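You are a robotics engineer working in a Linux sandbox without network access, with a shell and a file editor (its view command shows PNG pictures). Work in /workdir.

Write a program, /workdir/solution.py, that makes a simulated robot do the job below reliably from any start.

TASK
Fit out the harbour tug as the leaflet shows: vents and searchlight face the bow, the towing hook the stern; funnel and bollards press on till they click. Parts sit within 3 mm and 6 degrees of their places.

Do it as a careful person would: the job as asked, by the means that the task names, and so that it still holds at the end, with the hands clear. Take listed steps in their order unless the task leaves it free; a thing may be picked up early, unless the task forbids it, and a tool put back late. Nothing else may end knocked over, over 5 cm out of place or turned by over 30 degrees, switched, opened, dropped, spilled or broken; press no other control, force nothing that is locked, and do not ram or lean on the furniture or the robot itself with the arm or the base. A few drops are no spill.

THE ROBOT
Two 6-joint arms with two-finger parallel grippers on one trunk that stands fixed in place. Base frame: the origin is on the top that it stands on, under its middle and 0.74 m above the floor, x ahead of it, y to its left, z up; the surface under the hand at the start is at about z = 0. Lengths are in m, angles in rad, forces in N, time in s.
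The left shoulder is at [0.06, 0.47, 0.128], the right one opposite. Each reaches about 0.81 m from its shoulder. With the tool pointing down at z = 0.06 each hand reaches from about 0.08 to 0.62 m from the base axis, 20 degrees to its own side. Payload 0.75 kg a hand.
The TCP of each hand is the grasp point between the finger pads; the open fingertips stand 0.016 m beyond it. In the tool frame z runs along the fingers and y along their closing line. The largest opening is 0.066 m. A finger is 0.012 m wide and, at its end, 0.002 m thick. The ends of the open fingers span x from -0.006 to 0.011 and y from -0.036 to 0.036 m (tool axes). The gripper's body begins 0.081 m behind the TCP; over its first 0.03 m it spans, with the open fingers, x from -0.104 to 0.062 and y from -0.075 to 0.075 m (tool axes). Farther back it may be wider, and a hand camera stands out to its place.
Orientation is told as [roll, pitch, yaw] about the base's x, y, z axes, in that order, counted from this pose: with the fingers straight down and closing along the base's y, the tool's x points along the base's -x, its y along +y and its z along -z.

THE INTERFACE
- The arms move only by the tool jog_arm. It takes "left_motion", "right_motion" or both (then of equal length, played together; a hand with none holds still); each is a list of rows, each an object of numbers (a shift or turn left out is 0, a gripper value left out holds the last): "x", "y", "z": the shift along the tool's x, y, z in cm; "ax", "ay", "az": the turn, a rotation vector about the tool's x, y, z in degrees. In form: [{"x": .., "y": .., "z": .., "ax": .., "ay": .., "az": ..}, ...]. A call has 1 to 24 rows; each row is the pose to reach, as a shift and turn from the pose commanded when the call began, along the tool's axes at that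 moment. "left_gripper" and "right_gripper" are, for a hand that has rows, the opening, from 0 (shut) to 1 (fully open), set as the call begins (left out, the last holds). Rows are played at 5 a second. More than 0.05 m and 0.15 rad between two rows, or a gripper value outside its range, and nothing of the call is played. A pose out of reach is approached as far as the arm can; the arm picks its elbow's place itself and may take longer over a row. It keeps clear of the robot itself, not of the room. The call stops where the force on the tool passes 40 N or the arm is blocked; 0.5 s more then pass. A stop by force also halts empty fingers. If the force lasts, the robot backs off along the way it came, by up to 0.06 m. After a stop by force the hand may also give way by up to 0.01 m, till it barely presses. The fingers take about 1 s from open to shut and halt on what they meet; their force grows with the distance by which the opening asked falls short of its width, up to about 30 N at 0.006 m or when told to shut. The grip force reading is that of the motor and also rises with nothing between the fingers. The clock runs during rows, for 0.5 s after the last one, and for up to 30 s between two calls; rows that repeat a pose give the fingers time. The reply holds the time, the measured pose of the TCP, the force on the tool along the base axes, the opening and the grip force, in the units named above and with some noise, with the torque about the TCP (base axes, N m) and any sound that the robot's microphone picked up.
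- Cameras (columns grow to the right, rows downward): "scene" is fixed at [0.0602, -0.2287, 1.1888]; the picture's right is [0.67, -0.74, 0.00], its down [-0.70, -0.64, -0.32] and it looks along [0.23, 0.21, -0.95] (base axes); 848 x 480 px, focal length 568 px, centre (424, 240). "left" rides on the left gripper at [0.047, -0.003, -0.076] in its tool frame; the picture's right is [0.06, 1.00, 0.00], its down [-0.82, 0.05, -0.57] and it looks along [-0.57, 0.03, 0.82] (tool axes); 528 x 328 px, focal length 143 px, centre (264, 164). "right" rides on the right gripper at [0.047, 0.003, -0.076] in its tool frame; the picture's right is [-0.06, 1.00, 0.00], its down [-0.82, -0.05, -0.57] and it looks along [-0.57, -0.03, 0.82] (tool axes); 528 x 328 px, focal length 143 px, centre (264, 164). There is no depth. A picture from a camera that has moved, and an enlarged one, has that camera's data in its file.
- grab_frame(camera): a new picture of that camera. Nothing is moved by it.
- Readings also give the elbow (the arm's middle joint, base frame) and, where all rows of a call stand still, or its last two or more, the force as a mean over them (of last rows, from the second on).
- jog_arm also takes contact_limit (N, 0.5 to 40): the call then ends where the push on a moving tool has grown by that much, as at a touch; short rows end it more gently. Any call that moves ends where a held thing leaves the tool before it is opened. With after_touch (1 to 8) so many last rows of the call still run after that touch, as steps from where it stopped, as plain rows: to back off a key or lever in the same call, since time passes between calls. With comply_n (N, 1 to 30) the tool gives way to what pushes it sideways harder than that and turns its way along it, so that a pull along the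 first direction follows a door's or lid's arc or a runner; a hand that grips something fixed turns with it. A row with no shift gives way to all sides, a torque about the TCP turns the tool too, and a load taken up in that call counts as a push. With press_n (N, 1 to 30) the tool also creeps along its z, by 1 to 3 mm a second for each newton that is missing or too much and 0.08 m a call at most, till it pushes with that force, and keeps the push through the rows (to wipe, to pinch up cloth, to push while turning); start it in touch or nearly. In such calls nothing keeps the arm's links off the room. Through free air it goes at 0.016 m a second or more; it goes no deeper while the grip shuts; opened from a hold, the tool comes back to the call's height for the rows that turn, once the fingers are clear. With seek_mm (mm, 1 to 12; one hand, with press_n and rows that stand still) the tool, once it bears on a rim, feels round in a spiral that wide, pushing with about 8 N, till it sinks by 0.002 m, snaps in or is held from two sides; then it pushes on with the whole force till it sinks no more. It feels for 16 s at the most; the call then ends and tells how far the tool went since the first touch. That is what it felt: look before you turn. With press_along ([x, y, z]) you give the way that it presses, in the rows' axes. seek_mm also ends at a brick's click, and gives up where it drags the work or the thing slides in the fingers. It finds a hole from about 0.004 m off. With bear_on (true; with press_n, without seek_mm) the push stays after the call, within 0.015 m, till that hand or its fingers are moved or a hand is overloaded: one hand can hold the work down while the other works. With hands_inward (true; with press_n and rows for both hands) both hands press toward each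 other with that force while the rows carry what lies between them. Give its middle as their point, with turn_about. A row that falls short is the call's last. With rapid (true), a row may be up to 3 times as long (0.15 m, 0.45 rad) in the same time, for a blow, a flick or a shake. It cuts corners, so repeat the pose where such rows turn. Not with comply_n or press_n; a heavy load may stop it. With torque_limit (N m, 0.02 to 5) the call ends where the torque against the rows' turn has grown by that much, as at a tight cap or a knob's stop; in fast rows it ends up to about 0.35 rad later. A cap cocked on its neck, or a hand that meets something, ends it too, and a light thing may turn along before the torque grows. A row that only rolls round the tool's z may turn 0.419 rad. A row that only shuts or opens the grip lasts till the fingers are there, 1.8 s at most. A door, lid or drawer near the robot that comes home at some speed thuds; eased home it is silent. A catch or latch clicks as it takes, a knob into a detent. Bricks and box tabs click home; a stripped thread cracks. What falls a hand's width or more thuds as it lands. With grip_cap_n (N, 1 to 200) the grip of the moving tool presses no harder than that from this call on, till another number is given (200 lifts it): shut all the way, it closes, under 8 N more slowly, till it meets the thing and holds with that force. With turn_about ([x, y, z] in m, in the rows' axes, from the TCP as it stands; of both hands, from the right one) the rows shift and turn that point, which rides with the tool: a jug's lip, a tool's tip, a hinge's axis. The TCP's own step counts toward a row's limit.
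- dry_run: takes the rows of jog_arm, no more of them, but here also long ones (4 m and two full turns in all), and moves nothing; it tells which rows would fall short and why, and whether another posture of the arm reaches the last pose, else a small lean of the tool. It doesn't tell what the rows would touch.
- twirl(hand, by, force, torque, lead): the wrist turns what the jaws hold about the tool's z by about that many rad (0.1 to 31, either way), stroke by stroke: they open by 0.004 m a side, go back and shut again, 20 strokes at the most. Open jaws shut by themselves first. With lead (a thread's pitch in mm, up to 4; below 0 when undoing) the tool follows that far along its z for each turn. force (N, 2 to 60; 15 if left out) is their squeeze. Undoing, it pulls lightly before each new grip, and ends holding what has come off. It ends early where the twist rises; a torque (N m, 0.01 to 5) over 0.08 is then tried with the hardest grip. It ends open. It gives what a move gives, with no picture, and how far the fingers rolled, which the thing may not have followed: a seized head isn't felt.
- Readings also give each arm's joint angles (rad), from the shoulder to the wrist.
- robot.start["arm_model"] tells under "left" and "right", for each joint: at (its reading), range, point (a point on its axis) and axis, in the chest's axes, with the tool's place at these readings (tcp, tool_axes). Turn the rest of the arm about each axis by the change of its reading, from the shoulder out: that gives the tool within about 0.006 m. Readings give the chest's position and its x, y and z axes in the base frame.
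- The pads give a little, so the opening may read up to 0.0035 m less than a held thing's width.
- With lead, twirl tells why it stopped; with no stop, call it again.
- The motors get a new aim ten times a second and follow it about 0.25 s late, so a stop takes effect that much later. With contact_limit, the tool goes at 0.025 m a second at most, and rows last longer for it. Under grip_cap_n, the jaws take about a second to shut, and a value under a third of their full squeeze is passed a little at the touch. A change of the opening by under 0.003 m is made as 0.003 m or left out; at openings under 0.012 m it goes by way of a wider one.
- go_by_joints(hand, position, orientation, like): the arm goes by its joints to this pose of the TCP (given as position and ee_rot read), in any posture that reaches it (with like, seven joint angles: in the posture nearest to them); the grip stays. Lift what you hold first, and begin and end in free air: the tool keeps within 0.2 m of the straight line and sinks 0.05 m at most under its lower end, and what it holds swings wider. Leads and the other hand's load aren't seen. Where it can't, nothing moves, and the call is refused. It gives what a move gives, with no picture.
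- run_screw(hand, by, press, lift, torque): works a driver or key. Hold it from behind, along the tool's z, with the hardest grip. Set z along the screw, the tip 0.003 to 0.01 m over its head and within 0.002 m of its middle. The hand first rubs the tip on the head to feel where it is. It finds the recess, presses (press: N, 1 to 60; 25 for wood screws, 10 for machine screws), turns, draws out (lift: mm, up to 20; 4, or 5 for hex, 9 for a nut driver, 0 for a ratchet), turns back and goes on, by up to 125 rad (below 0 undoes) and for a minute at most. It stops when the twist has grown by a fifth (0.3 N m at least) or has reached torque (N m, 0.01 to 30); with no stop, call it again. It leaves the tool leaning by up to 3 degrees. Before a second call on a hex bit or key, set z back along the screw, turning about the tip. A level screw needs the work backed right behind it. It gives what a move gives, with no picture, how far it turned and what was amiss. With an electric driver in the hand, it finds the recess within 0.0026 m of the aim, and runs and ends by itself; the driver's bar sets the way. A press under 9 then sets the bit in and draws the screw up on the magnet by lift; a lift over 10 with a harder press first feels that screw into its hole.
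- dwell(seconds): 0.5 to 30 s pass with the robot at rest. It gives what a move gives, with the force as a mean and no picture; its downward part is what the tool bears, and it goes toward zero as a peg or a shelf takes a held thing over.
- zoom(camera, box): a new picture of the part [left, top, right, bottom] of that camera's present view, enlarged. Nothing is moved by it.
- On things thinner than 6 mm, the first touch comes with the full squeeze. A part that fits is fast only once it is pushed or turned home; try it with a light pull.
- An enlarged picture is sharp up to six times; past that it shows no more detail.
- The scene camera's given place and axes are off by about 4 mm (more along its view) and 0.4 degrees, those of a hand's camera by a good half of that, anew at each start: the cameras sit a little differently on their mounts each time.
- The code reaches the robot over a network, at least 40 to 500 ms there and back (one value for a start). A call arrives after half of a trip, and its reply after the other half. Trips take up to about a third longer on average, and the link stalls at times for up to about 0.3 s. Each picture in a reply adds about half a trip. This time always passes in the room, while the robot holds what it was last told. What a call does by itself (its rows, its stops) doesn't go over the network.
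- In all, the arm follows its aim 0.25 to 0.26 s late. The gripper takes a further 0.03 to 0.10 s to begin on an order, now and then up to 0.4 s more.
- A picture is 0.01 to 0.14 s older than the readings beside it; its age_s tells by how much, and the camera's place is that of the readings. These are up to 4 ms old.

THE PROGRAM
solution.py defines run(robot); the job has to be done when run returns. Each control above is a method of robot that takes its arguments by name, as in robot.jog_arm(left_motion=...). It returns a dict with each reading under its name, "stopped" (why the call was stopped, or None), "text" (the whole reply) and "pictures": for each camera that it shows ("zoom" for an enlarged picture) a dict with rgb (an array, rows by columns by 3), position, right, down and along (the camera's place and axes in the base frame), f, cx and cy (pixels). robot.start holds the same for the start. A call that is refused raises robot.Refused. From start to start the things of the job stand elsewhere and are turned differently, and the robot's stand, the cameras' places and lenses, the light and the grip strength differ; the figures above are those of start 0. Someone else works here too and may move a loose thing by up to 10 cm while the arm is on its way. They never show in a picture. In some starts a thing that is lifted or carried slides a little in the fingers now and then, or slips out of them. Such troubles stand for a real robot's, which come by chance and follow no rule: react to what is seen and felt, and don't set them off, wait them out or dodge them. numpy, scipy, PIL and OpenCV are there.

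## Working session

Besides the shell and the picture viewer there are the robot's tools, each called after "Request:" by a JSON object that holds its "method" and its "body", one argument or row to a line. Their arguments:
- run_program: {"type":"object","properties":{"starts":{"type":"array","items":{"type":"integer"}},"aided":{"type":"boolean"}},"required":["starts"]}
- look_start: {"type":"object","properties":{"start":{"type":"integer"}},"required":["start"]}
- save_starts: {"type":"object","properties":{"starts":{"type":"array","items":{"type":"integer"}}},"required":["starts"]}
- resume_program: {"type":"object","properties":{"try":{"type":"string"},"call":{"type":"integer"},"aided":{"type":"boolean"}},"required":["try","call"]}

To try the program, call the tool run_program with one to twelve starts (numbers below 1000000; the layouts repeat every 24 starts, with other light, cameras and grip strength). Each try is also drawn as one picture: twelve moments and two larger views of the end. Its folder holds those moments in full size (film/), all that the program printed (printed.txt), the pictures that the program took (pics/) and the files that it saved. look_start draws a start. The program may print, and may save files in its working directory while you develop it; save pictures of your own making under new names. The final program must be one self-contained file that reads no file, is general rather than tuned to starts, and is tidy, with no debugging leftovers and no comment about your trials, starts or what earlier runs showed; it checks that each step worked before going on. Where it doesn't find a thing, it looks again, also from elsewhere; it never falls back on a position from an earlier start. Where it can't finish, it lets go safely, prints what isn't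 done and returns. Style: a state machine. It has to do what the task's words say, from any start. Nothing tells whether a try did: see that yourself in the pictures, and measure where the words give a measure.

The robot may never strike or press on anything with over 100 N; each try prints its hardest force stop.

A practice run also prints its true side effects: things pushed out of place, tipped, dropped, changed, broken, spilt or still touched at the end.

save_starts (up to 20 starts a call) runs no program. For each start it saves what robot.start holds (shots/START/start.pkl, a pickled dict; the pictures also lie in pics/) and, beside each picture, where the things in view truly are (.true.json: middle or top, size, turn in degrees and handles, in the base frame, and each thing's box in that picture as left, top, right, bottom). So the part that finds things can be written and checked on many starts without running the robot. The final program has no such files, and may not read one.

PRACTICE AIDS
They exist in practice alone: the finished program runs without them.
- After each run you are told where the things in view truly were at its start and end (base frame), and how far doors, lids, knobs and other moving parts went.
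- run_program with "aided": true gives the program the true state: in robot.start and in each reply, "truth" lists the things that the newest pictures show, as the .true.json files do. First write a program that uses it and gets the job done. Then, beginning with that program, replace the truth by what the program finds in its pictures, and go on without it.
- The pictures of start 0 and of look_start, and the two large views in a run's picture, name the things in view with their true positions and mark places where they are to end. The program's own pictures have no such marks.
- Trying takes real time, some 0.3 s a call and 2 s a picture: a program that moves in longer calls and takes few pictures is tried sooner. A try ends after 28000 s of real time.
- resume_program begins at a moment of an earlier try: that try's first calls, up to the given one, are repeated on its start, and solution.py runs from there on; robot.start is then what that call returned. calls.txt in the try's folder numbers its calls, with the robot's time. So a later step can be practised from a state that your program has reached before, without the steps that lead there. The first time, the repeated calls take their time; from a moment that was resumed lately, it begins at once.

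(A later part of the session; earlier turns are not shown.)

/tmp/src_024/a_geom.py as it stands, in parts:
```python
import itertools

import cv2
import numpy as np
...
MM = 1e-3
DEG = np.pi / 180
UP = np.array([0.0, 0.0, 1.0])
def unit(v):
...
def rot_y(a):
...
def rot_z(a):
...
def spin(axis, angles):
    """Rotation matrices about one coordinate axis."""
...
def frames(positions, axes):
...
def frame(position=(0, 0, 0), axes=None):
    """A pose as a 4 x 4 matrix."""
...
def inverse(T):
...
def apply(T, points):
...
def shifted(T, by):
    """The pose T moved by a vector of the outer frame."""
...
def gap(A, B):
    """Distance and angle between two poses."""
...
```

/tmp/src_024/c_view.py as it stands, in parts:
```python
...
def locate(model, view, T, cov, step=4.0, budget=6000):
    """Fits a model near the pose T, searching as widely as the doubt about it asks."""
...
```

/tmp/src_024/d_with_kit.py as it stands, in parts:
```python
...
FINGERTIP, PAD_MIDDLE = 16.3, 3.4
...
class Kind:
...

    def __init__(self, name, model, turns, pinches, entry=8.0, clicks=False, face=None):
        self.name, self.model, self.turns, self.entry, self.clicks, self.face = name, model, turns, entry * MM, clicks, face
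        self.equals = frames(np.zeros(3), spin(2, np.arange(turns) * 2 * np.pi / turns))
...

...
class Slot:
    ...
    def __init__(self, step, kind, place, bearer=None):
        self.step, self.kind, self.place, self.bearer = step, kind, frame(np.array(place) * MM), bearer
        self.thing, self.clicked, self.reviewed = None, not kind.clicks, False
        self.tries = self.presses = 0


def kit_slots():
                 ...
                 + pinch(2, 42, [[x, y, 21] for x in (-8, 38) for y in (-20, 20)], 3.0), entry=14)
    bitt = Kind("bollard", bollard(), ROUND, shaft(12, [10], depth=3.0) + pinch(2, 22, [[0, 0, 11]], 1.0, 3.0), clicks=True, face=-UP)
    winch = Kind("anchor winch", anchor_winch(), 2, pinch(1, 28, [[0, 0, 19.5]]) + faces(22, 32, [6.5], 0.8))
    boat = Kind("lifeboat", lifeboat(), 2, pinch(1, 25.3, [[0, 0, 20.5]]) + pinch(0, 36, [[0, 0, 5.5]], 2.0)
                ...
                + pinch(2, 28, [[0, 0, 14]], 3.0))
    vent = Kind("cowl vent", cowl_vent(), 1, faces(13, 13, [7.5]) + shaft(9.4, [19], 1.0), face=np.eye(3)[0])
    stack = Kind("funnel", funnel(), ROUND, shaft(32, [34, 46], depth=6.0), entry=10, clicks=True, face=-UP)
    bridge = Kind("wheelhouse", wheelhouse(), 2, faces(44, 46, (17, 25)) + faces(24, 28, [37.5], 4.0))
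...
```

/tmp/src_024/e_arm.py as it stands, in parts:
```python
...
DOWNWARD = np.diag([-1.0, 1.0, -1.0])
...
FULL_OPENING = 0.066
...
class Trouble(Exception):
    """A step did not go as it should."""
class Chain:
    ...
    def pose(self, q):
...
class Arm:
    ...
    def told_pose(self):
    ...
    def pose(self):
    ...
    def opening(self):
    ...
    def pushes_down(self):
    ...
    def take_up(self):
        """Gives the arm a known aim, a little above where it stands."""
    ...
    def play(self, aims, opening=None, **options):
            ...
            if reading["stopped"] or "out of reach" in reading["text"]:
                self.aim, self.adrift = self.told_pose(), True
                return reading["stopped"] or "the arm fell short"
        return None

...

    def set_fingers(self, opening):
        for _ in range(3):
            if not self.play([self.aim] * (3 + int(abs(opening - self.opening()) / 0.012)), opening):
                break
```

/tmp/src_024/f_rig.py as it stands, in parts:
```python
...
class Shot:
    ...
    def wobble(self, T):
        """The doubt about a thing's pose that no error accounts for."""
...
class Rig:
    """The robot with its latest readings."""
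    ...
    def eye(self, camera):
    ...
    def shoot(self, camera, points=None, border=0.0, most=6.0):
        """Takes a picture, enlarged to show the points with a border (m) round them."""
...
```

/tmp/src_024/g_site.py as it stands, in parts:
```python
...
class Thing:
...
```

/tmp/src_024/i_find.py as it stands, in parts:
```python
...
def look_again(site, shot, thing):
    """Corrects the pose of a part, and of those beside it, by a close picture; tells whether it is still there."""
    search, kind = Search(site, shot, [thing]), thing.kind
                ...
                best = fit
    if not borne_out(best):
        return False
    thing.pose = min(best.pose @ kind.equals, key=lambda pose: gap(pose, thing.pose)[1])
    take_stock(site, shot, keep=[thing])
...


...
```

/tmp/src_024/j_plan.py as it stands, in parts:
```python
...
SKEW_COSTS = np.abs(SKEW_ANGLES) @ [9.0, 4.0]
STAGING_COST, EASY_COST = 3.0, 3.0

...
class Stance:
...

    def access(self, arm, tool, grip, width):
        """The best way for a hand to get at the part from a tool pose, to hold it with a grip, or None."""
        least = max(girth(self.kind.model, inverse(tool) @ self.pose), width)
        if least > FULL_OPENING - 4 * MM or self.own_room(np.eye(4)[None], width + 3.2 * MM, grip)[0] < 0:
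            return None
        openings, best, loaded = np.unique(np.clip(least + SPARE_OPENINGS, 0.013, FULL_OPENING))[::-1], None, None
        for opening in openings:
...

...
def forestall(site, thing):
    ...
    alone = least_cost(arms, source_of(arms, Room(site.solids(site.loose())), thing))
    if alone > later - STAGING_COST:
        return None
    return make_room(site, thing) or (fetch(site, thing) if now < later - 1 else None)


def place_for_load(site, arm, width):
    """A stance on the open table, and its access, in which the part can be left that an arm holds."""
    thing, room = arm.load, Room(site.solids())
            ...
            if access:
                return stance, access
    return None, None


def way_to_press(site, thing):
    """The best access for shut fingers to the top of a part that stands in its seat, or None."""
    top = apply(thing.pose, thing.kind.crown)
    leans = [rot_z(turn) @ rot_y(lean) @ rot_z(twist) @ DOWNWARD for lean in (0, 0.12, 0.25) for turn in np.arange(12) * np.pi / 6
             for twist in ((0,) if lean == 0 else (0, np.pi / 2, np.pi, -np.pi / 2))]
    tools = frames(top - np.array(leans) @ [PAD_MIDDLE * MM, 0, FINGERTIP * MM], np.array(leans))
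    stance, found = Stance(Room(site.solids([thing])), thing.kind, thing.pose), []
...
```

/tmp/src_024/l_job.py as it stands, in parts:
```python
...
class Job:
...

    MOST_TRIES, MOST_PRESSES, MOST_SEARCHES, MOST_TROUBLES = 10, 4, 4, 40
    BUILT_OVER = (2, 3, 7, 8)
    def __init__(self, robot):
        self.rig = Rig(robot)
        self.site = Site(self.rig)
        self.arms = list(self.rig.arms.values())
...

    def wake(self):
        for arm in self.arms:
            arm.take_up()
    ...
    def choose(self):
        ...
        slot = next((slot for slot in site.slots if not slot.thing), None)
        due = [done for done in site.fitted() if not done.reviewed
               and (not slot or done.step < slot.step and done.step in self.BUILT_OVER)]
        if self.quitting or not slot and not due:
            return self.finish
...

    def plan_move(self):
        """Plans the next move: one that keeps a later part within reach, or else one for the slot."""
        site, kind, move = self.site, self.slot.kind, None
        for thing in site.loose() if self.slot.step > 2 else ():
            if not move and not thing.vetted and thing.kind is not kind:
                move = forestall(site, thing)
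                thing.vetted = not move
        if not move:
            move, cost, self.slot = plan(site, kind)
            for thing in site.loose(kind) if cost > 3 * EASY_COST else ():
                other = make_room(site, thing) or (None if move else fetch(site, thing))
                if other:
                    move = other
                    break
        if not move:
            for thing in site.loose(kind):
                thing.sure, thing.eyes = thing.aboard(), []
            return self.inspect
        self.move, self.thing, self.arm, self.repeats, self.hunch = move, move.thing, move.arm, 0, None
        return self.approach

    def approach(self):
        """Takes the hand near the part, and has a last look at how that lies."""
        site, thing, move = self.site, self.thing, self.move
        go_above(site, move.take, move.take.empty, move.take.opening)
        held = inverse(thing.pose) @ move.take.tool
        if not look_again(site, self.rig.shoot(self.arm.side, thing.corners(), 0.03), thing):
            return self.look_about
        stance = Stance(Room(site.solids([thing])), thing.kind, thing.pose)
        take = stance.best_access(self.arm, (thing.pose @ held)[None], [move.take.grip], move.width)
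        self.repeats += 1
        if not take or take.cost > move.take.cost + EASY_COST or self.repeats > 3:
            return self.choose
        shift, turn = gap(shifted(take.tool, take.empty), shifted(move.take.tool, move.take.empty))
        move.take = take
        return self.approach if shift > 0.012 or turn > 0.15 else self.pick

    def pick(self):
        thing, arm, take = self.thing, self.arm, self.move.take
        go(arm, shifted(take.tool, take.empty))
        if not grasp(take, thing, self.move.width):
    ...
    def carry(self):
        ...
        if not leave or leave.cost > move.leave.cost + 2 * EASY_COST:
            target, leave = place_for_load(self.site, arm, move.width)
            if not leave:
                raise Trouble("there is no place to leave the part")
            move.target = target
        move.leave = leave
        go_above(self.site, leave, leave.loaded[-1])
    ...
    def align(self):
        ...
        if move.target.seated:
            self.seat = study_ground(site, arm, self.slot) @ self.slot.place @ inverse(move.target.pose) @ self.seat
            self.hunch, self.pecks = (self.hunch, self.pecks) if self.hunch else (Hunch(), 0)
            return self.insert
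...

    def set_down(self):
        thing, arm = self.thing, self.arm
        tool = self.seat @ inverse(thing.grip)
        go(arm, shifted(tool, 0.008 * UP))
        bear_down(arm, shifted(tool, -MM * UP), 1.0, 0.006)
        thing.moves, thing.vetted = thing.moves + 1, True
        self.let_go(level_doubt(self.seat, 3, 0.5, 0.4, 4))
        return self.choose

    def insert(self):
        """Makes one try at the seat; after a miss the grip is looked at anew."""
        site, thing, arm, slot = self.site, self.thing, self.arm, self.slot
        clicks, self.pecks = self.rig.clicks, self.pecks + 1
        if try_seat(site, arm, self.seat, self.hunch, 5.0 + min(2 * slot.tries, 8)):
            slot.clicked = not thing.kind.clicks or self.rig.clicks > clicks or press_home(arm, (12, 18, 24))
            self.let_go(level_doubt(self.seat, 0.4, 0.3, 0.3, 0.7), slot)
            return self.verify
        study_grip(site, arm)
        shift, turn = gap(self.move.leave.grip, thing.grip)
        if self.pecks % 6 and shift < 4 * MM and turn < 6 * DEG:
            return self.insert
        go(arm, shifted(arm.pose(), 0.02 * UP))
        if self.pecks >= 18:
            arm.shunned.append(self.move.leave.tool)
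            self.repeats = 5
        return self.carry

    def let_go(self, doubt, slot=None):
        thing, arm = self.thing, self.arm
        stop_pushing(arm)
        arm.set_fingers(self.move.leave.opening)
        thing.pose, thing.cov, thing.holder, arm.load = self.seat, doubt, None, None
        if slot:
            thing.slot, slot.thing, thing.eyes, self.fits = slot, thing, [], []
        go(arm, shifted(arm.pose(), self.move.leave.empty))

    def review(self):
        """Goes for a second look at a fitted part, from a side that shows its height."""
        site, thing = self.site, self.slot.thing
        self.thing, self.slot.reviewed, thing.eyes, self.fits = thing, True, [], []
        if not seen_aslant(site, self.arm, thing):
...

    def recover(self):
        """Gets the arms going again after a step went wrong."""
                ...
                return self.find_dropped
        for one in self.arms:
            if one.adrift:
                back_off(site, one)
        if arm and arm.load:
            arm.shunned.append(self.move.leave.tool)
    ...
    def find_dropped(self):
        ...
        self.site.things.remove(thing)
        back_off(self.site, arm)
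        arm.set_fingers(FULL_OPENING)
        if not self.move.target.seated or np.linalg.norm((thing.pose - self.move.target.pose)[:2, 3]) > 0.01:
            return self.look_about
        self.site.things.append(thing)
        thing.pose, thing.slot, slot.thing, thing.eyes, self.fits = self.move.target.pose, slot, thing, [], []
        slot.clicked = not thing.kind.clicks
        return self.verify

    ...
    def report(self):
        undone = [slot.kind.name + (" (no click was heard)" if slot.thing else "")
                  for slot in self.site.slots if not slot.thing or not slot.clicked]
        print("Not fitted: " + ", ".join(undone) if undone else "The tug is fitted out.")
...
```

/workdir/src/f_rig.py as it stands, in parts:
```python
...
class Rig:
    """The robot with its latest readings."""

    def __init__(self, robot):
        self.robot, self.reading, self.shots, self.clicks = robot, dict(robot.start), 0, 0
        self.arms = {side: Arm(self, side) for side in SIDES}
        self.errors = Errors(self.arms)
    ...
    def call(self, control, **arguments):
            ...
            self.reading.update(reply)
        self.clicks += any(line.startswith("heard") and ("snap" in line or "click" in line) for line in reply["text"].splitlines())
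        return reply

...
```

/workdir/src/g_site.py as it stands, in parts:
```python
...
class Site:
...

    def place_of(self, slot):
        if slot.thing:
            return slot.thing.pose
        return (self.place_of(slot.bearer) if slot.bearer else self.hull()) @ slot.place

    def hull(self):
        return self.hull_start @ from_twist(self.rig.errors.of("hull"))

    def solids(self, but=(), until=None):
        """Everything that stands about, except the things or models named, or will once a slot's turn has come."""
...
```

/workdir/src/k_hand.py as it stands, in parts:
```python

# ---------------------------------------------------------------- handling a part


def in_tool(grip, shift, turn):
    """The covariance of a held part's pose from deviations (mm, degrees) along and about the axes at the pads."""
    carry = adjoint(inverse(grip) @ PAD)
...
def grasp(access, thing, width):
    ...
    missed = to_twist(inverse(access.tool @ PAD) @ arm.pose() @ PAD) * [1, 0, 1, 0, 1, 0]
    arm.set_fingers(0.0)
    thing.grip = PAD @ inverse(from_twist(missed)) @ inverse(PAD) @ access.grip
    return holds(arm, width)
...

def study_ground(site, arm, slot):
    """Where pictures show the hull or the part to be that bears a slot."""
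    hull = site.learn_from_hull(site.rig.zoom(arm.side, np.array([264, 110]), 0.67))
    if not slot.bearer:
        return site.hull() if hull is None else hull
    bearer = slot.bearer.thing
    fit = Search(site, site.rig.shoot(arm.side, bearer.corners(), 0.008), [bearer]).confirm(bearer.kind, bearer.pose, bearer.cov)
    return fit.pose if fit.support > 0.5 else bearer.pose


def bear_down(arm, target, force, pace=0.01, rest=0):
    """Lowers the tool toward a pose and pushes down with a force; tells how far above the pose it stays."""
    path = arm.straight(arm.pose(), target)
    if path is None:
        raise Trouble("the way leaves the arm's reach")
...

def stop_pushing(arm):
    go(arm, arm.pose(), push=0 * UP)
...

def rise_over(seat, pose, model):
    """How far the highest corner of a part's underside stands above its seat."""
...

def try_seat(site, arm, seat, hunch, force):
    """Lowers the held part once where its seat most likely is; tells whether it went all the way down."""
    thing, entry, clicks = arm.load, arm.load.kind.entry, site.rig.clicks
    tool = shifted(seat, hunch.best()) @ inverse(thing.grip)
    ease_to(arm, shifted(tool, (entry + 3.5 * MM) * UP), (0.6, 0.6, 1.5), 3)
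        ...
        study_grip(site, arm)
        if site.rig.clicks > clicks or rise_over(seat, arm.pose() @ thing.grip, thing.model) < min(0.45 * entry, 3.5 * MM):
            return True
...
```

View /workdir/t1.png

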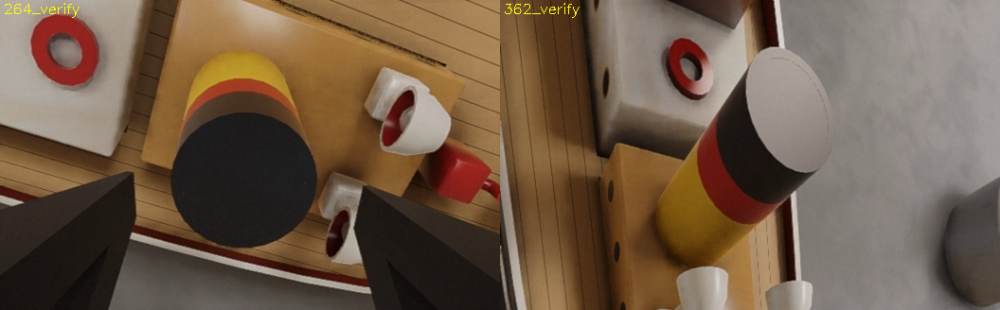

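```bash
cd /workdir/dev; cat > e1.py <<'EOF'
from ed import *
sub('a_geom.py',("import itertools\n","import itertools\nimport re\n"))
sub('e_arm.py',
('''                self.aim, self.adrift = self.told_pose(), True
''','''                for arm in self.rig.arms.values():
                    arm.aim, arm.adrift = arm.told_pose(), True
'''),
('''    def set_fingers(self, opening):
        for _ in range(3):
            if not self.play([self.aim] * (3 + int(abs(opening - self.opening()) / 0.012)), opening):
                break
''','''    def set_fingers(self, opening, force=200):
        for _ in range(3):
            if not self.play([self.aim] * (3 + int(abs(opening - self.opening()) / 0.012)), opening, grip_cap_n=force):
                break
'''))
sub('f_rig.py',
('''    """The robot with its latest readings."""

    def __init__(self, robot):
        self.robot, self.reading, self.shots, self.clicks = robot, dict(robot.start), 0, 0
''','''    """The robot with its latest readings; the listener is told whether each sound was one of snapping on or popping off."""

    def __init__(self, robot, listener):
        self.robot, self.listener, self.reading, self.shots = robot, listener, dict(robot.start), 0
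'''),
('''        self.clicks += any(line.startswith("heard") and ("snap" in line or "click" in line) for line in reply["text"].splitlines())
''','''        for sound in re.findall("snap|click|pop", " ".join(re.findall("^heard.*", reply["text"], re.MULTILINE))):
            self.listener(sound != "pop")
'''))
sub('d_with_kit.py',
("entry=8.0, clicks=False, face=None):","entry=8.0, clicks=False):"),
("self.name, self.model, self.turns, self.entry, self.clicks, self.face = name, model, turns, entry * MM, clicks, face","self.name, self.model, self.turns, self.entry, self.clicks = name, model, turns, entry * MM, clicks"),
(", clicks=True, face=-UP)\n    winch",", clicks=True)\n    winch"),
(", face=np.eye(3)[0])\n    stack",")\n    stack"),
(", clicks=True, face=-UP)\n    bridge",", clicks=True)\n    bridge"),
(", face=np.eye(3)[0])\n    pole",")\n    pole"),
('''        self.thing, self.clicked, self.reviewed = None, not kind.clicks, False
        self.tries = self.presses = 0
''','''        self.tries = 0
        self.clear()

    def clear(self):
        self.thing, self.clicked, self.reviewed, self.presses = None, False, False, 0

    def wants_click(self):
        return self.kind.clicks and not self.clicked
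'''))
sub('g_site.py',
('''    def place_of(self, slot):
        if slot.thing:
            return slot.thing.pose
        return (self.place_of(slot.bearer) if slot.bearer else self.hull()) @ slot.place
''','''    def place_of(self, slot):
        bearer = slot.bearer
        ground = self.hull() if not bearer else bearer.thing.pose if bearer.thing else self.place_of(bearer)
        return ground @ slot.place

    def fit_into(self, slot, thing):
        thing.slot, slot.thing, thing.holder, thing.eyes = slot, thing, None, []
        thing.pose, thing.cov = self.place_of(slot), level_doubt(self.place_of(slot), 0.45, 0.3, 0.3, 0.6)
'''))
sub('i_find.py',
('''    if not borne_out(best):
        return False
    thing.pose = min(''','''    if not borne_out(best):
        return best.shown < 0.45
    thing.pose = min('''),
('''tells whether it is still there."""''','''tells whether it may still be there."""'''))
sub('j_plan.py',
("STAGING_COST, EASY_COST = 3.0, 3.0","STAGING_COST, EASY_COST, HARD_COST = 3.0, 3.0, 8.5"),
('''    def access(self, arm, tool, grip, width):
        """The best way for a hand to get at the part from a tool pose, to hold it with a grip, or None."""
        least = max(girth(self.kind.model, inverse(tool) @ self.pose), width)
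        if least > FULL_OPENING - 4 * MM or self.own_room(np.eye(4)[None], width + 3.2 * MM, grip)[0] < 0:
            return None
''','''    def access(self, arm, tool, grip, width):
        """The best way for a hand to get at the part from a tool pose, to hold it with a grip, or None."""
        least = max(girth(self.kind.model, inverse(tool) @ self.pose), width)
        if not arm.load and (least > FULL_OPENING - 4 * MM or self.own_room(np.eye(4)[None], width + 3.2 * MM, grip)[0] < 0):
            return None
'''))
between('j_plan.py','def way_to_press',None,'''def pointing(tips, leans):
    """Tool poses that bring the shut fingertips to a point, in many turns at each of some leans."""
    turns = np.arange(12) * np.pi / 6
    axes = np.array([rot_z(turn) @ rot_y(lean) @ rot_z(twist - turn) @ DOWNWARD
                     for lean in leans for turn in (turns[:1] if lean == 0 else turns) for twist in turns])
    return frames(tips - axes @ [PAD_MIDDLE * MM, 0, FINGERTIP * MM], axes)


def rough_cost(room, arm, tools, opening=0.0):
    """Roughly what it costs to hold the empty hand at each of some tool poses."""
    costs = strain(arm, tools)
    near = np.isfinite(costs)
    rooms = room.roughly_for_hand(tools[near], np.full(near.sum(), opening))
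    costs[near] += np.where(rooms > LEAST_ROOM, tightness(rooms), np.inf)
    return costs


def way_to_press(site, thing):
    """The best access for shut fingers to the top of a part that stands in its seat, or None."""
    top = apply(thing.pose, thing.kind.crown)
    tools, stance, found = pointing(top, (0, 0.12, 0.25)), Stance(Room(site.solids([thing])), thing.kind, thing.pose), []
    for arm in site.rig.arms.values():
        costs = rough_cost(stance.room, arm, tools) + np.linalg.norm(top - arm.chain.base[:3, 3]) * 4
        for k in np.argsort(costs)[:min(6, np.isfinite(costs).sum())]:
            room, empty = stance.way_empty(arm, shifted(tools[k], 6 * MM * UP), 0.0)
            if empty is not None:
                found.append(Access(arm, tools[k], None, 0.0, empty, None, costs[k] + tightness(room)))
    return min(found, key=lambda access: access.cost, default=None)


class Shove:
    """A slide of a part along the table by shut fingers, which follow the loaded shifts of their access."""

    def __init__(self, thing, take):
        self.thing, self.take, self.arm = thing, take, take.arm


def shoves(site, thing, room):
    """The slides for which a part has room, each with how freely a hand can come down on where it ends."""
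    least = min(room.for_load(thing.pose[None], thing.model, floor=False)[0] - MM, 3 * MM)
    for way in spin(2, np.arange(16) * np.pi / 8)[:, :, 0]:
        slides = np.outer(np.arange(1, 11) * 0.01, way)
        free = room.for_load(frames(thing.pose[:3, 3] + slides, thing.pose[:3, :3]), thing.model, floor=False) > least
        for slide in slides[np.cumprod(free & on_table(thing.middle() + 1.5 * slides)) > 0][3::3]:
            tools = pointing((thing.middle() + slide) * [1, 1, 0] + 0.008 * UP, (0, 0.3))
            costs = np.min([rough_cost(room, arm, tools, 0.05) for arm in site.rig.arms.values()], 0)
            yield slide, np.exp(-costs / EASY_COST).mean()


def shove_aside(site, thing):
    """A shove that takes a part to where it should be easier to get hold of, or None."""
    room, points, found = Room(site.solids([thing])), apply(thing.pose, thing.model.points), []
    low = points[points[:, 2] < 0.028]
    for slide, freedom in shoves(site, thing, room):
        way, middle = unit(slide), low.mean(0) * [1, 1, 0]
        tools = pointing(middle + (((low - middle) @ way).min() - 0.011) * way + 6 * MM * UP, (0, 0.25, 0.5, 0.75))
        for arm in site.rig.arms.values() if freedom > 0 else ():
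            costs = rough_cost(room, arm, tools) - np.log(freedom) * 2 - 1.5 * tools[:, :3, 2] @ way
            for k in np.argsort(costs)[:min(6, np.isfinite(costs).sum())]:
                path = frames(tools[k, :3, 3] + np.linspace(0, slide + 5 * MM * way, 6), tools[k, :3, :3])
                found.append((costs[k] + rough_cost(room, arm, path).max(), arm, path))
    stance = Stance(room, thing.kind, thing.pose)
    for cost, arm, path in sorted((entry for entry in found if entry[0] < np.inf), key=lambda entry: entry[0])[:40]:
        slide = path[-1, :3, 3] - path[0, :3, 3]
        if room.for_hand(path, 0.0).min() > LEAST_ROOM and stance.own_room(path[:1], 0.0)[0] > 2 * MM:
            first = stance.way_empty(arm, path[0], 0.0)[1]
            last = Stance(room, thing.kind, shifted(thing.pose, slide)).way_empty(arm, path[-1], 0.0)[1]
            if first is not None and last is not None:
                back = slide - 4 * MM * unit(slide)
                return Shove(thing, Access(arm, path[0], None, 0.0, first, [slide, back, back + last], cost))
    return None
''')
sub('j_plan.py',
('''    if alone > later - STAGING_COST:
        return None
    return make_room(site, thing) or (fetch(site, thing) if now < later - 1 else None)
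''','''    move = alone < later - STAGING_COST and (make_room(site, thing) or now < later - 1 and fetch(site, thing))
    if later > HARD_COST and (not move or move.take.cost > HARD_COST):
        return shove_aside(site, thing) or move or None
    return move or None
'''))
sub('k_hand.py',
('''    arm.set_fingers(0.0)
    thing.grip''','''    arm.set_fingers(0.0, GENTLE_GRIP)
    arm.set_fingers(0.0)
    thing.grip'''),
('''# ---------------------------------------------------------------- handling a part

''','''# ---------------------------------------------------------------- handling a part

GENTLE_GRIP = 7

'''))
between('k_hand.py','def study_ground','def bear_down','''def study_ground(site, arm, slot):
    """Where pictures show a slot to be, by the hull and by the part that bears the slot."""
    hull = site.learn_from_hull(site.rig.zoom(arm.side, np.array([264, 110]), 0.67))
    seen = np.eye(4) if hull is None else hull @ inverse(site.hull())
    if slot.bearer:
        bearer = slot.bearer.thing
        search, T = Search(site, site.rig.shoot(arm.side, bearer.corners(), 0.008), [bearer]), seen @ bearer.pose
        fit = search.judge(bearer.kind, locate(bearer.model, search.view, T, bearer.cov + search.shot.wobble(T), 3.0, 1500))
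        if fit.support > 0.55 and fit.shown > 0.25 and gap(T, fit.pose)[0] < 2 * MM:
            return fit.pose @ slot.place
    return seen @ site.place_of(slot)


''')
between('k_hand.py','def stop_pushing','def rise_over','''def press_home(arm, slot, most):
    """Pushes straight down, harder each time, till a click is heard or the force reads as high as it may."""
    here = arm.pose()
    for force in range(9, 34, 4):
        if slot.clicked or arm.pushes_down() > most:
            break
        bear_down(arm, frame([*here[:2, 3], arm.pose()[2, 3] - 0.5 * MM], here[:3, :3]), force, 0.012, 2)


''')
sub('k_hand.py',
('''def try_seat(site, arm, seat, hunch, force):''','''def try_seat(site, arm, slot, seat, hunch, force):'''),
('''    thing, entry, clicks = arm.load, arm.load.kind.entry, site.rig.clicks
''','''    thing, entry = arm.load, arm.load.kind.entry
'''),
('''        if site.rig.clicks > clicks or rise_over''','''        if slot.clicked or rise_over'''))
sub('l_job.py',
("MOST_TRIES, MOST_PRESSES, MOST_SEARCHES, MOST_TROUBLES = 10, 4, 4, 40","MOST_TRIES, MOST_PRESSES, MOST_SEARCHES, MOST_TROUBLES = 16, 5, 4, 40"),
("        self.rig = Rig(robot)\n","        self.rig = Rig(robot, self.hear)\n"),
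('''    def wake(self):
''','''    def hear(self, snapped):
        """Notes that the clicking part nearest to a hand has snapped home, or has popped off again."""
        def distance(slot):
            return min(gap(arm.pose(), self.site.place_of(slot))[0] for arm in self.arms)
        if self.site.hull_start is not None:
            slot = min((slot for slot in self.site.slots if slot.kind.clicks), key=distance)
            slot.clicked, slot.reviewed = snapped, False

    def wake(self):
'''),
('''        due = [done for done in site.fitted() if not done.reviewed
               and (not slot or done.step < slot.step and done.step in self.BUILT_OVER)]
''','''        due = [done for done in site.fitted() if not done.reviewed
               and (not slot or done.step < slot.step and (done.step in self.BUILT_OVER or done.wants_click()))]
'''))
between('l_job.py','    def plan_move','    def pick','''    def plan_move(self):
        """Plans the next move: one that keeps a later part within reach, or else one for the slot."""
        site, kind, tries, move = self.site, self.slot.kind, self.slot.tries, None
        for thing in site.loose() if self.slot.step > 2 else ():
            if not move and not thing.vetted and thing.kind is not kind:
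                move = forestall(site, thing)
                thing.vetted = not move or tries > 5
        if not move:
            move, cost, self.slot = plan(site, kind)
            for thing in site.loose(kind) if cost > 3 * EASY_COST else ():
                other = make_room(site, thing) or (None if move else fetch(site, thing))
                if other:
                    move = other
                    break
            if not move or move.take.cost > HARD_COST and tries % 3 or tries % 5 == 0:
                things = [move.thing] if move else site.loose(kind)
                move = next(filter(None, (shove_aside(site, thing) for thing in things if not thing.aboard())), move)
        if not move:
            for thing in site.loose(kind):
                thing.sure, thing.eyes = thing.aboard(), []
            return self.inspect
        self.move, self.thing, self.arm, self.repeats, self.hunch = move, move.thing, move.arm, 0, None
        return self.shove if isinstance(move, Shove) else self.approach

    def shove(self):
        """Slides a part that the fingers can't get round to a freer place."""
        site, thing, arm, take = self.site, self.thing, self.arm, self.move.take
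        go_above(site, take, take.empty, take.opening)
        before = thing.middle()
        if look_again(site, self.rig.shoot(arm.side, thing.corners(), 0.03), thing):
            if np.linalg.norm(thing.middle() - before) > 5 * MM:
                return self.choose
            self.upset = True
            for shift in [0.01 * unit(take.empty), 0 * UP] + take.loaded:
                go(arm, shifted(take.tool, shift), 0.008)
        return self.look_about

    def approach(self):
        """Takes the hand near the part, and has a last look at how that lies."""
        site, thing, move, planned = self.site, self.thing, self.move, self.move.take
        go_above(site, planned, planned.empty, planned.opening)
        held, room = inverse(thing.pose) @ planned.tool, Room(site.solids([thing]))
        tight = room.for_hand(planned.tool[None], planned.opening)[0]
        if not look_again(site, self.rig.shoot(self.arm.side, thing.corners(), 0.03), thing):
            return self.look_about
        tool, room = thing.pose @ held, Room(site.solids([thing]))
        take = Stance(room, thing.kind, thing.pose).best_access(self.arm, tool[None], [planned.grip], move.width)
        self.repeats += 1
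        if not take or take.cost > planned.cost + EASY_COST or self.repeats > 3:
            shift, turn = gap(tool, planned.tool)
            if shift > 4 * MM or turn > 5 * DEG or room.for_hand(planned.tool[None], planned.opening)[0] < tight - 3 * MM:
                return self.choose
            planned.tool = shifted(planned.tool, apply(tool, PAD[:3, 3]) - apply(planned.tool, PAD[:3, 3]))
            return self.pick
        shift, turn = gap(shifted(take.tool, take.empty), shifted(planned.tool, planned.empty))
        move.take = take
        return self.approach if shift > 0.012 or turn > 0.15 else self.pick

''')
sub('l_job.py',
('''            target, leave = place_for_load(self.site, arm, move.width)
            if not leave:
                raise Trouble("there is no place to leave the part")
            move.target = target
''','''            move.target, leave = place_for_load(self.site, arm, move.width) or way_back(self.site, move)
'''),
('''            self.seat = study_ground(site, arm, self.slot) @ self.slot.place @ inverse(move.target.pose) @ self.seat
''','''            self.seat = study_ground(site, arm, self.slot) @ inverse(move.target.pose) @ self.seat
'''))
sub('j_plan.py',
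('''                return stance, access
    return None, None
''','''                return stance, access
    return None


def way_back(site, move):
    """A stance, and its access, in which a held part goes back to where it was taken from."""
    take, grip = move.take, move.thing.grip
    return (Stance(Room(site.solids()), move.thing.kind, take.tool @ grip),
            Access(take.arm, take.tool, grip, take.opening, take.empty, take.loaded, take.cost))
'''),
('''in which the part can be left that an arm holds."""''','''in which the part can be left that an arm holds; or None."""'''))
between('l_job.py','    def set_down','    def recover','''    def set_down(self):
        thing, arm = self.thing, self.arm
        tool = self.seat @ inverse(thing.grip)
        go(arm, shifted(tool, 0.008 * UP))
        bear_down(arm, shifted(tool, -MM * UP), 1.0, 0.006)
        thing.pose, thing.cov = self.seat, level_doubt(self.seat, 3, 0.5, 0.4, 4)
        thing.moves, thing.vetted, thing.holder = thing.moves + 1, True, None
        self.let_go(0.0)
        return self.choose

    def insert(self):
        """Makes one try at the seat; after a miss the grip is looked at anew."""
        site, thing, arm, slot = self.site, self.thing, self.arm, self.slot
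        self.pecks += 1
        if try_seat(site, arm, slot, self.seat, self.hunch, 5.0 if thing.kind.clicks else 5.0 + min(2 * slot.tries, 8)):
            site.fit_into(slot, thing)
            self.fits = []
            self.let_go(1.5)
            return self.verify
        study_grip(site, arm)
        shift, turn = gap(self.move.leave.grip, thing.grip)
        if self.pecks % 6 and shift < 4 * MM and turn < 6 * DEG:
            return self.insert
        go(arm, shifted(arm.pose(), 0.02 * UP))
        arm.take_up()
        if self.pecks >= 12 + 2 * min(slot.tries, 4):
            arm.shunned.append(self.move.leave.tool)
            self.repeats = 5
        return self.carry

    def let_go(self, force):
        """Opens the fingers while the part bears on its seat with no more than a force, and draws the hand away."""
        arm, leave = self.arm, self.move.leave
        arm.load = None
        go(arm, arm.pose(), push=-force * UP)
        here = arm.pose()
        arm.set_fingers(leave.opening)
        if gap(here, arm.pose())[0] > 1.5 * MM:
            ease_to(arm, here, (1.0, 1.0, 1.0), 2)
        go(arm, shifted(here, leave.empty))

    def review(self):
        """Goes for a second look at a fitted part, from a side that shows its height."""
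        site, thing = self.site, self.slot.thing
        self.thing, self.slot.reviewed, thing.eyes, self.fits = thing, True, [], []
        if not seen_aslant(site, self.arm, thing):
            self.arm = look_at(site, apply(thing.pose, thing.model.points[::5]), 0.18, [thing], slant=0.7) or self.arm
        return self.verify

    def verify(self):
        """Looks whether the part sits in its place, and again from elsewhere if it doesn't seem to."""
        site, thing, slot = self.site, self.thing, self.slot
        if self.fits:
            self.arm = look_at(site, apply(thing.pose, thing.model.points[::5]), 0.17, [thing], thing.eyes, 0.6) or self.arm
        self.seat = study_ground(site, self.arm, slot)
        shot = self.rig.shoot(self.arm.side, apply(self.seat, thing.model.box), 0.014)
        fit, seated = study_seated(site, shot, thing, self.seat)
        thing.eyes.append(shot.pose()[:3, 3])
        self.fits.append(fit)
        if not seated:
            if len(self.fits) == 1 and self.move and not borne_out(fit):
                return self.feel
            return self.verify if len(self.fits) < 3 else self.mend
        play = np.clip((inverse(self.seat) @ fit.pose)[:3, 3], -MM, MM) * [0.6, 0.6, 0]
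        thing.pose, self.searches = site.place_of(slot) @ frame(play), 0
        return self.press if slot.wants_click() and slot.presses < self.MOST_PRESSES else self.choose

    def feel(self):
        """Shuts the fingers that have just let go of a part, in case it has stayed on one of them."""
        thing, arm = self.thing, self.arm
        arm.set_fingers(0.0)
        if is_empty(arm, self.move.width):
            arm.set_fingers(self.move.leave.opening)
            return self.verify
        self.slot.clear()
        thing.slot, thing.holder, arm.load, self.repeats = None, arm, thing, 0
        return self.carry

    def mend(self):
        """Decides what is to be done about a part that isn't in its place."""
        thing, slot, fit = self.thing, self.slot, max(self.fits, key=lambda fit: fit.support)
        if borne_out(fit) and on_its_stud(thing.kind, self.seat, fit.pose) and slot.presses < 2:
            return self.press
        slot.clear()
        thing.slot, self.upset = None, True
        if not borne_out(fit):
            return self.look_about
        thing.pose, thing.cov = fit.pose, level_doubt(fit.pose, 1, 1, 2, 2)
        return self.choose

    def press(self):
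        """Presses a part home with the shut fingertips."""
        site, thing, slot = self.site, self.thing, self.slot
        slot.presses, thing.eyes, self.fits, self.move = slot.presses + 1, [], [], None
        access = way_to_press(site, thing)
        if access:
            self.arm = arm = access.arm
            go_above(site, access, access.empty, 0.0)
            tool = shifted(access.tool, apply(study_ground(site, arm, slot), thing.kind.crown) - apply(thing.pose, thing.kind.crown))
            ease_to(arm, shifted(tool, (thing.kind.entry + 3 * MM) * UP), (0.8, 0.8, 1.5), 3)
            bear_down(arm, tool, 4.0)
            press_home(arm, slot, 27 + 3 * slot.presses if thing.kind.clicks else 20)
            go(arm, shifted(tool, 0.01 * UP))
            go(arm, shifted(tool, access.empty))
            arm.set_fingers(FULL_OPENING / 2)
            if slot.wants_click():
                arm.shunned.append(access.tool)
        return self.verify

''')
sub('l_job.py',
('''        thing.pose, thing.slot, slot.thing, thing.eyes, self.fits = self.move.target.pose, slot, thing, [], []
        slot.clicked = not thing.kind.clicks
''','''        self.site.fit_into(slot, thing)
        self.fits, self.move = [], None
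'''),
('''        back_off(self.site, arm)
        arm.set_fingers(FULL_OPENING)
''','''        for one in self.arms:
            back_off(self.site, one)
        arm.set_fingers(FULL_OPENING)
'''),
("if not slot.thing or not slot.clicked]","if not slot.thing or slot.wants_click()]"))
EOF
python3 e1.py; cd ..; sed -i 's/RIG=Rig(FakeRobot(load(.\/workdir\/shots\/0\/start.pkl.)))/RIG=Rig(FakeRobot(load("\/workdir\/shots\/0\/start.pkl")),print)/' dev/off.py; grep -n "RIG=" dev/off.py; cat dev/plan_view.py | head -30; grep -n "clicks\b" src/*.py | cut -c1-120
```

```text
8:RIG=Rig(FakeRobot(load("/workdir/shots/0/start.pkl")),print)
from off import *
RUNS={0:('016_start0',),5:('016_start5',),8:('016_start8',)}
def first(i):
    fs=sorted(glob.glob(f'/workdir/runs/{"016" if i in (0,5,8) else "021"}_start{i}/ck/*_choose.pkl')); job=load_ck(None,fs[0])[0]
    K={s.kind.name:s.kind for s in job.site.slots}; job.site.slots=kit_slots()
    for s in job.site.slots: s.kind=K[s.kind.name]
    return job
def draw(site,S=600,mark=()):
    im=np.full((int(.8*S),int(1.0*S),3),235,np.uint8); px=lambda p:np.int32(np.c_[(.5-p[:,1])*S,(.72-p[:,0])*S])
    for s,T in site.solids(site.things):
        cv2.polylines(im,[cv2.convexHull(px(apply(T,s.corners)))],True,(150,150,150))
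    for t in site.things:
        for s in t.model.solids: cv2.polylines(im,[cv2.convexHull(px(apply(t.pose,s.corners)))],True,(0,0,255) if t in mark else (90,0,0))
        cv2.putText(im,t.kind.name.split()[-1][:4],tuple(map(int,px(t.middle()[None])[0]+[6,-6])),0,.33,(0,110,0))
    return im
if __name__=='__main__':
    ims=[]
    for i in range(12):
        job=first(i); site=job.site; E=[]
        for o in truth(i):
            if o['name'] not in KIND: continue
            k=KIND[o['name']]; T=true_pose(o,k.model); t=min([t for t in site.things if t.kind.name==k.name],key=lambda t:np.linalg.norm(t.middle()-o['centre']))
            d=(t.middle()-o['centre'])*1e3; a=min(gap(T,t.pose@e)[1] for e in k.equals)/DEG; E.append(d)
            if a>5 or np.linalg.norm(d)>9: print(i,k.name,d.round(1),round(a,1),t.sure)
        print(i,'hull',site.hull()[:2,3].round(3),'mean',np.mean(E,0).round(1),'sd',np.std(E,0).round(1))
        im=draw(site); cv2.putText(im,str(i),(5,20),0,.7,(0,0,0),2); ims.append(im)
    sheet(ims,'t1.png',3)
src/d_with_kit.py:40:    def __init__(self, name, model, turns, pinches, entry=8.0, clicks=False):
src/d_with_kit.py:41:        self.name, self.model, self.turns, self.entry, self.clicks = name, model, turns, entry * MM
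src/d_with_kit.py:55:        self.usual = [rest for rest in self.rests if abs(rest[2, 2] - (not clicks)) < 0.1][:1]
src/d_with_kit.py:98:        return self.kind.clicks and not self.clicked
src/d_with_kit.py:112:    bitt = Kind("bollard", bollard(), ROUND, shaft(12, [10], depth=3.0) + pinch(2, 22, [[0, 0, 11]
src/d_with_kit.py:119:    stack = Kind("funnel", funnel(), ROUND, shaft(32, [34, 46], depth=6.0), entry=10, clicks=True)
src/j_plan.py:260:    rests = [rest for rest in kind.rests if rest[2, 2] > (-0.2 if thing.fallen() or kind.clicks else 0
src/j_plan.py:297:        if best[1] < staging + 4 * kind.clicks or best[0] and not best[0].target.seated:
src/l_job.py:25:            slot = min((slot for slot in self.site.slots if slot.kind.clicks), key=distance)
src/l_job.py:249:        if try_seat(site, arm, slot, self.seat, self.hunch, 5.0 if thing.kind.clicks else 5.0 + min(2 *
src/l_job.py:336:            press_home(arm, slot, 27 + 3 * slot.presses if thing.kind.clicks else 20)
```

```bash
cd /workdir && ls && wc -l src/*.py && cat dev/log.py && cat dev/rE.py && cat dev/mk.sh
```

```text
dev
m1.png
pics
runs
shots
solution.py
src
start0
t1.png
t2.png
t3.png
t_leaf.png
t_mos.png
   114 src/a_geom.py
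   192 src/b_shape.py
   214 src/c_view.py
   218 src/d_things.py
   133 src/d_with_kit.py
   237 src/e_arm.py
   128 src/f_rig.py
   285 src/g_site.py
    72 src/h_moves.py
   343 src/i_find.py
   438 src/j_plan.py
   191 src/k_hand.py
   410 src/l_job.py
  2975 total


# ---- development logging
import pickle,os,time,traceback
exec(open('/workdir/dev/ck.py').read())
np.set_printoptions(precision=1,suppress=True,linewidth=200)
LOGF=open('log.txt','w'); T0=time.time(); G={}; MOVES=[]; EVENTS=[]
def log(*a): print(f"{G['rig'].reading['time'] if 'rig' in G else 0:6.1f}",*a,file=LOGF,flush=True)
def event(*a): EVENTS.append(f"{G['rig'].reading['time']:.0f}s "+' '.join(map(str,a))); log('EVENT',*a)
def tw(A,B): return to_twist(inverse(A)@B)*np.r_[[1e3]*3,[1/DEG]*3]
def btw(A,B): return np.r_[(B[:3,3]-A[:3,3])*1e3,Rotation.from_matrix(B[:3,:3]@A[:3,:3].T).as_rotvec()/DEG]
def wrapf(name,after,holder=None):
    f=getattr(holder,name) if holder else globals()[name]
    def g(*a,**k):
        r=f(*a,**k); after(r,*a,**k); return r
    setattr(holder,name,g) if holder else globals().__setitem__(name,g)
def _shot(r,s,rig,camera,picture):
    G['n']=n=s.n=s.number; site=G['site']; job=G['job']
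    os.makedirs('d',exist_ok=True); d=dict(picture); d['rgb']=cv2.imencode('.jpg',picture['rgb'],[cv2.IMWRITE_JPEG_QUALITY,97])[1]
    d.update(cam=camera,est=s.pose(),tool=s.tool() if s.arm else None,opening=s.opening if s.arm else None,hull=site.hull() if site.hull_start is not None else None,leaflet=site.leaflet,
      arms=[(a.side,p) for a,p in s.postures.items()],doubt0=s.reach(np.eye(4))@rig.errors.cov@s.reach(np.eye(4)).T,state=G.get('state'),slot=site.slots.index(job.slot) if job.slot else None,seat=job.seat,
      things=[(t.kind.name,t.pose,t.cov,site.slots.index(t.slot) if t.slot else None,t.grip if t.holder else None,t is job.thing) for t in site.things])
    pickle.dump(d,open(f"d/{n:03d}_{G.get('state')}.pkl",'wb'))
wrapf('__init__',_shot,Shot)
def _call(r,s,control,**k):
    G['calls']=G.get('calls',0)+1
    if r.get('stopped'): log('   STOP',control,r['stopped'])
    for l in r.get('text','').split('\n'):
        if l.startswith('heard') or l and not l.startswith(('time','left','right','chest','stop')) and control not in('zoom','grab_frame'):
            log('   TEXT',l)
            if 'thud' in l: event('thud in',G.get('state'),G['job'].thing.kind.name if G['job'].thing else '')
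wrapf('call',_call,Rig)
_follow=Arm.follow
def follow(s,path,pace=.04,push=None,*a,**k):
    q0,a0=s.told_joints(),s.motors.solve(s.aim)[0]; r=_follow(s,path,pace,push,*a,**k); P=np.atleast_2d(path)
    MOVES.append(dict(side=s.side,t=s.rig.reading['time'],q0=q0,a0=a0,path=P-s.rig.errors.of_joints(s,P),q=s.told_joints(),aim=s.motors.solve(s.aim)[0],push=push,pace=pace,stopped=r,state=G.get('state'),load=bool(s.load),force=s.rig.reading[s.side+'_force']))
    if G.get('state') in VERBOSE: log('      move',btw(s.chain.pose(P[-1]),s.pose()),f"push {-push[2]:.0f}" if push is not None else '',s.rig.reading[s.side+'_force'] if push is not None else '')
    return r
Arm.follow=follow; VERBOSE=('pick','insert','set_down','press','nudge')
def fs(f): return 'None' if f is None else f'sup{f.support:.2f} n{f.count} tint{f.tinted:.2f} sh{f.shown:.2f} s{f.score:.0f}'
def _confirm(f,s,kind,T,cov):
    if G.get('state') in ('verify','align','press') or G.get('state')=='approach' and T is G['job'].thing.pose: log(f'   #{s.shot.n} confirm',kind.name,fs(f),btw(T,f.pose))
wrapf('confirm',_confirm,Search)
_sg=study_grip
def study_grip(site,arm):
    g=arm.load.grip; f=_sg(site,arm); log(f"   #{G['n']} grip",fs(f),tw(PAD,arm.load.grip@inverse(g)@PAD),'w',round(arm.opening()*1e3,1))
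    if f is None: event('grip not seen',arm.load.kind.name,G['n'])
    return f
_lh=Site.learn_from_hull
def lh(s,shot):
    A=inverse(shot.pose())@s.hull(); r=_lh(s,shot)
    if r is None: log(f'   #{shot.n} hull not fitted')
    elif shot.arm:
        p=frame(shot.tool()[:3,3]); log(f'   #{shot.n} hull surprise',btw(p,r@inverse(shot.pose()@A)@p),'rest',btw(p,r@inverse(s.hull())@p))
    return r
Site.learn_from_hull=lh
wrapf('grasp',lambda r,access,thing,width:(log if r else event)('   grasp',r,thing.kind.name,f'w {access.arm.opening()*1e3:.1f} of {width*1e3:.1f}'))
wrapf('bear_down',lambda r,arm,target,force,*a,**k:log(f'   bear {force} left {r*1e3:.1f}',*(['at',btw(G['job'].seat,arm.pose()@arm.load.grip)] if arm.load else [])))
wrapf('add',lambda r,s,t:log(f"   #{G['n']} found",t.kind.name,(t.middle()*1e3).round(),f'up{t.pose[2,2]:.1f} sh{t.shown:.2f}',t.sure),Site)
wrapf('try_seat',lambda r,site,arm,seat,hunch,force:log('   TRY',arm.load.kind.name,r,G['job'].pecks,btw(seat,arm.pose()@arm.load.grip),f'rise {rise_over(seat,arm.pose()@arm.load.grip,arm.load.model)*1e3:.1f} lean {np.arccos(min(-arm.pose()[2,2],1))/DEG:.0f}'))
wrapf('press_home',lambda r,arm,forces:(log if r or not G['job'].thing.kind.clicks else event)('   click',r,G['job'].thing.kind.name,G['state']))
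wrapf('study_seated',lambda r,site,shot,thing,seat:(log if r[1] else event)(f'   #{shot.n} seated',r[1],thing.kind.name,fs(r[0]),btw(seat,r[0].pose)))
def acc(m,a): return f"{np.arccos(min(-a.tool[2,2],1))/DEG:.0f}d o{(a.opening-m.width)*1000:.0f} c{a.cost:.1f}{' side' if len(a.loaded)>1 else ''}" if a else '-'
def step(job,state):
    G['state']=state.__name__; m=job.move
    if state.__name__ in CHECK: save_ck(job,state.__name__,f"ck/{G.get('calls',0):04d}_{state.__name__}.pkl")
    log(state.__name__,f"@{G.get('calls',0)}",*([job.thing.kind.name,m.arm.side,f"w{m.width*1e3:.0f} [{acc(m,m.take)} sk{gap(m.take.tool@m.take.grip,m.thing.pose)[1]/DEG:.0f}|{acc(m,m.leave)}]",'seat' if m.target and m.target.seated else 'stage',(job.thing.middle()*1e3).round()] if state.__name__=='approach' else []))
    if state.__name__ in ('look_about','give_up','nudge','mend','press','find_dropped'): event(state.__name__,job.thing.kind.name if job.thing else '')
    return state()
def finish(job):
    pickle.dump(MOVES,open('moves.pkl','wb')); open('events.txt','w').write('\n'.join(EVENTS)+'\n'); print('fitted',sum(bool(s.thing) for s in job.site.slots),'time',job.rig.reading['time'],'real',round(time.time()-T0),'cpu',round(time.process_time()))
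def begin(robot):
    if robot.start['time']>0.5:
        job,G['first'],G['calls']=load_ck(robot,open('/workdir/dev/resume.txt').read().strip())
    else:
        job=Job(robot); G['first']='wake'; os.makedirs('ck',exist_ok=True); pickle.dump(dict(robot.start),open('ck/start.pkl','wb'))
    G.update(job=job,rig=job.rig,site=job.site); return job
CHECK=('choose','align','survey','recover','look_about','verify','search_deck')
def run(robot):
    job=begin(robot); state=getattr(job,G['first']); n=0
    try:
        while state and n<700 and not os.path.exists('/workdir/dev/STOP'):
            n+=1
            try: state=step(job,state)
            except Trouble as t: event('TROUBLE',G['state'],job.thing.kind.name if job.thing else '',t); state=job.recover
    except Exception: log(traceback.format_exc()); print(traceback.format_exc()[-300:])
    finish(job)
#!/bin/bash
# usage: mk.sh script.py  -> solution.py = src + script
cd /workdir; cat src/[a-y]_*.py "$@" > solution.py
```

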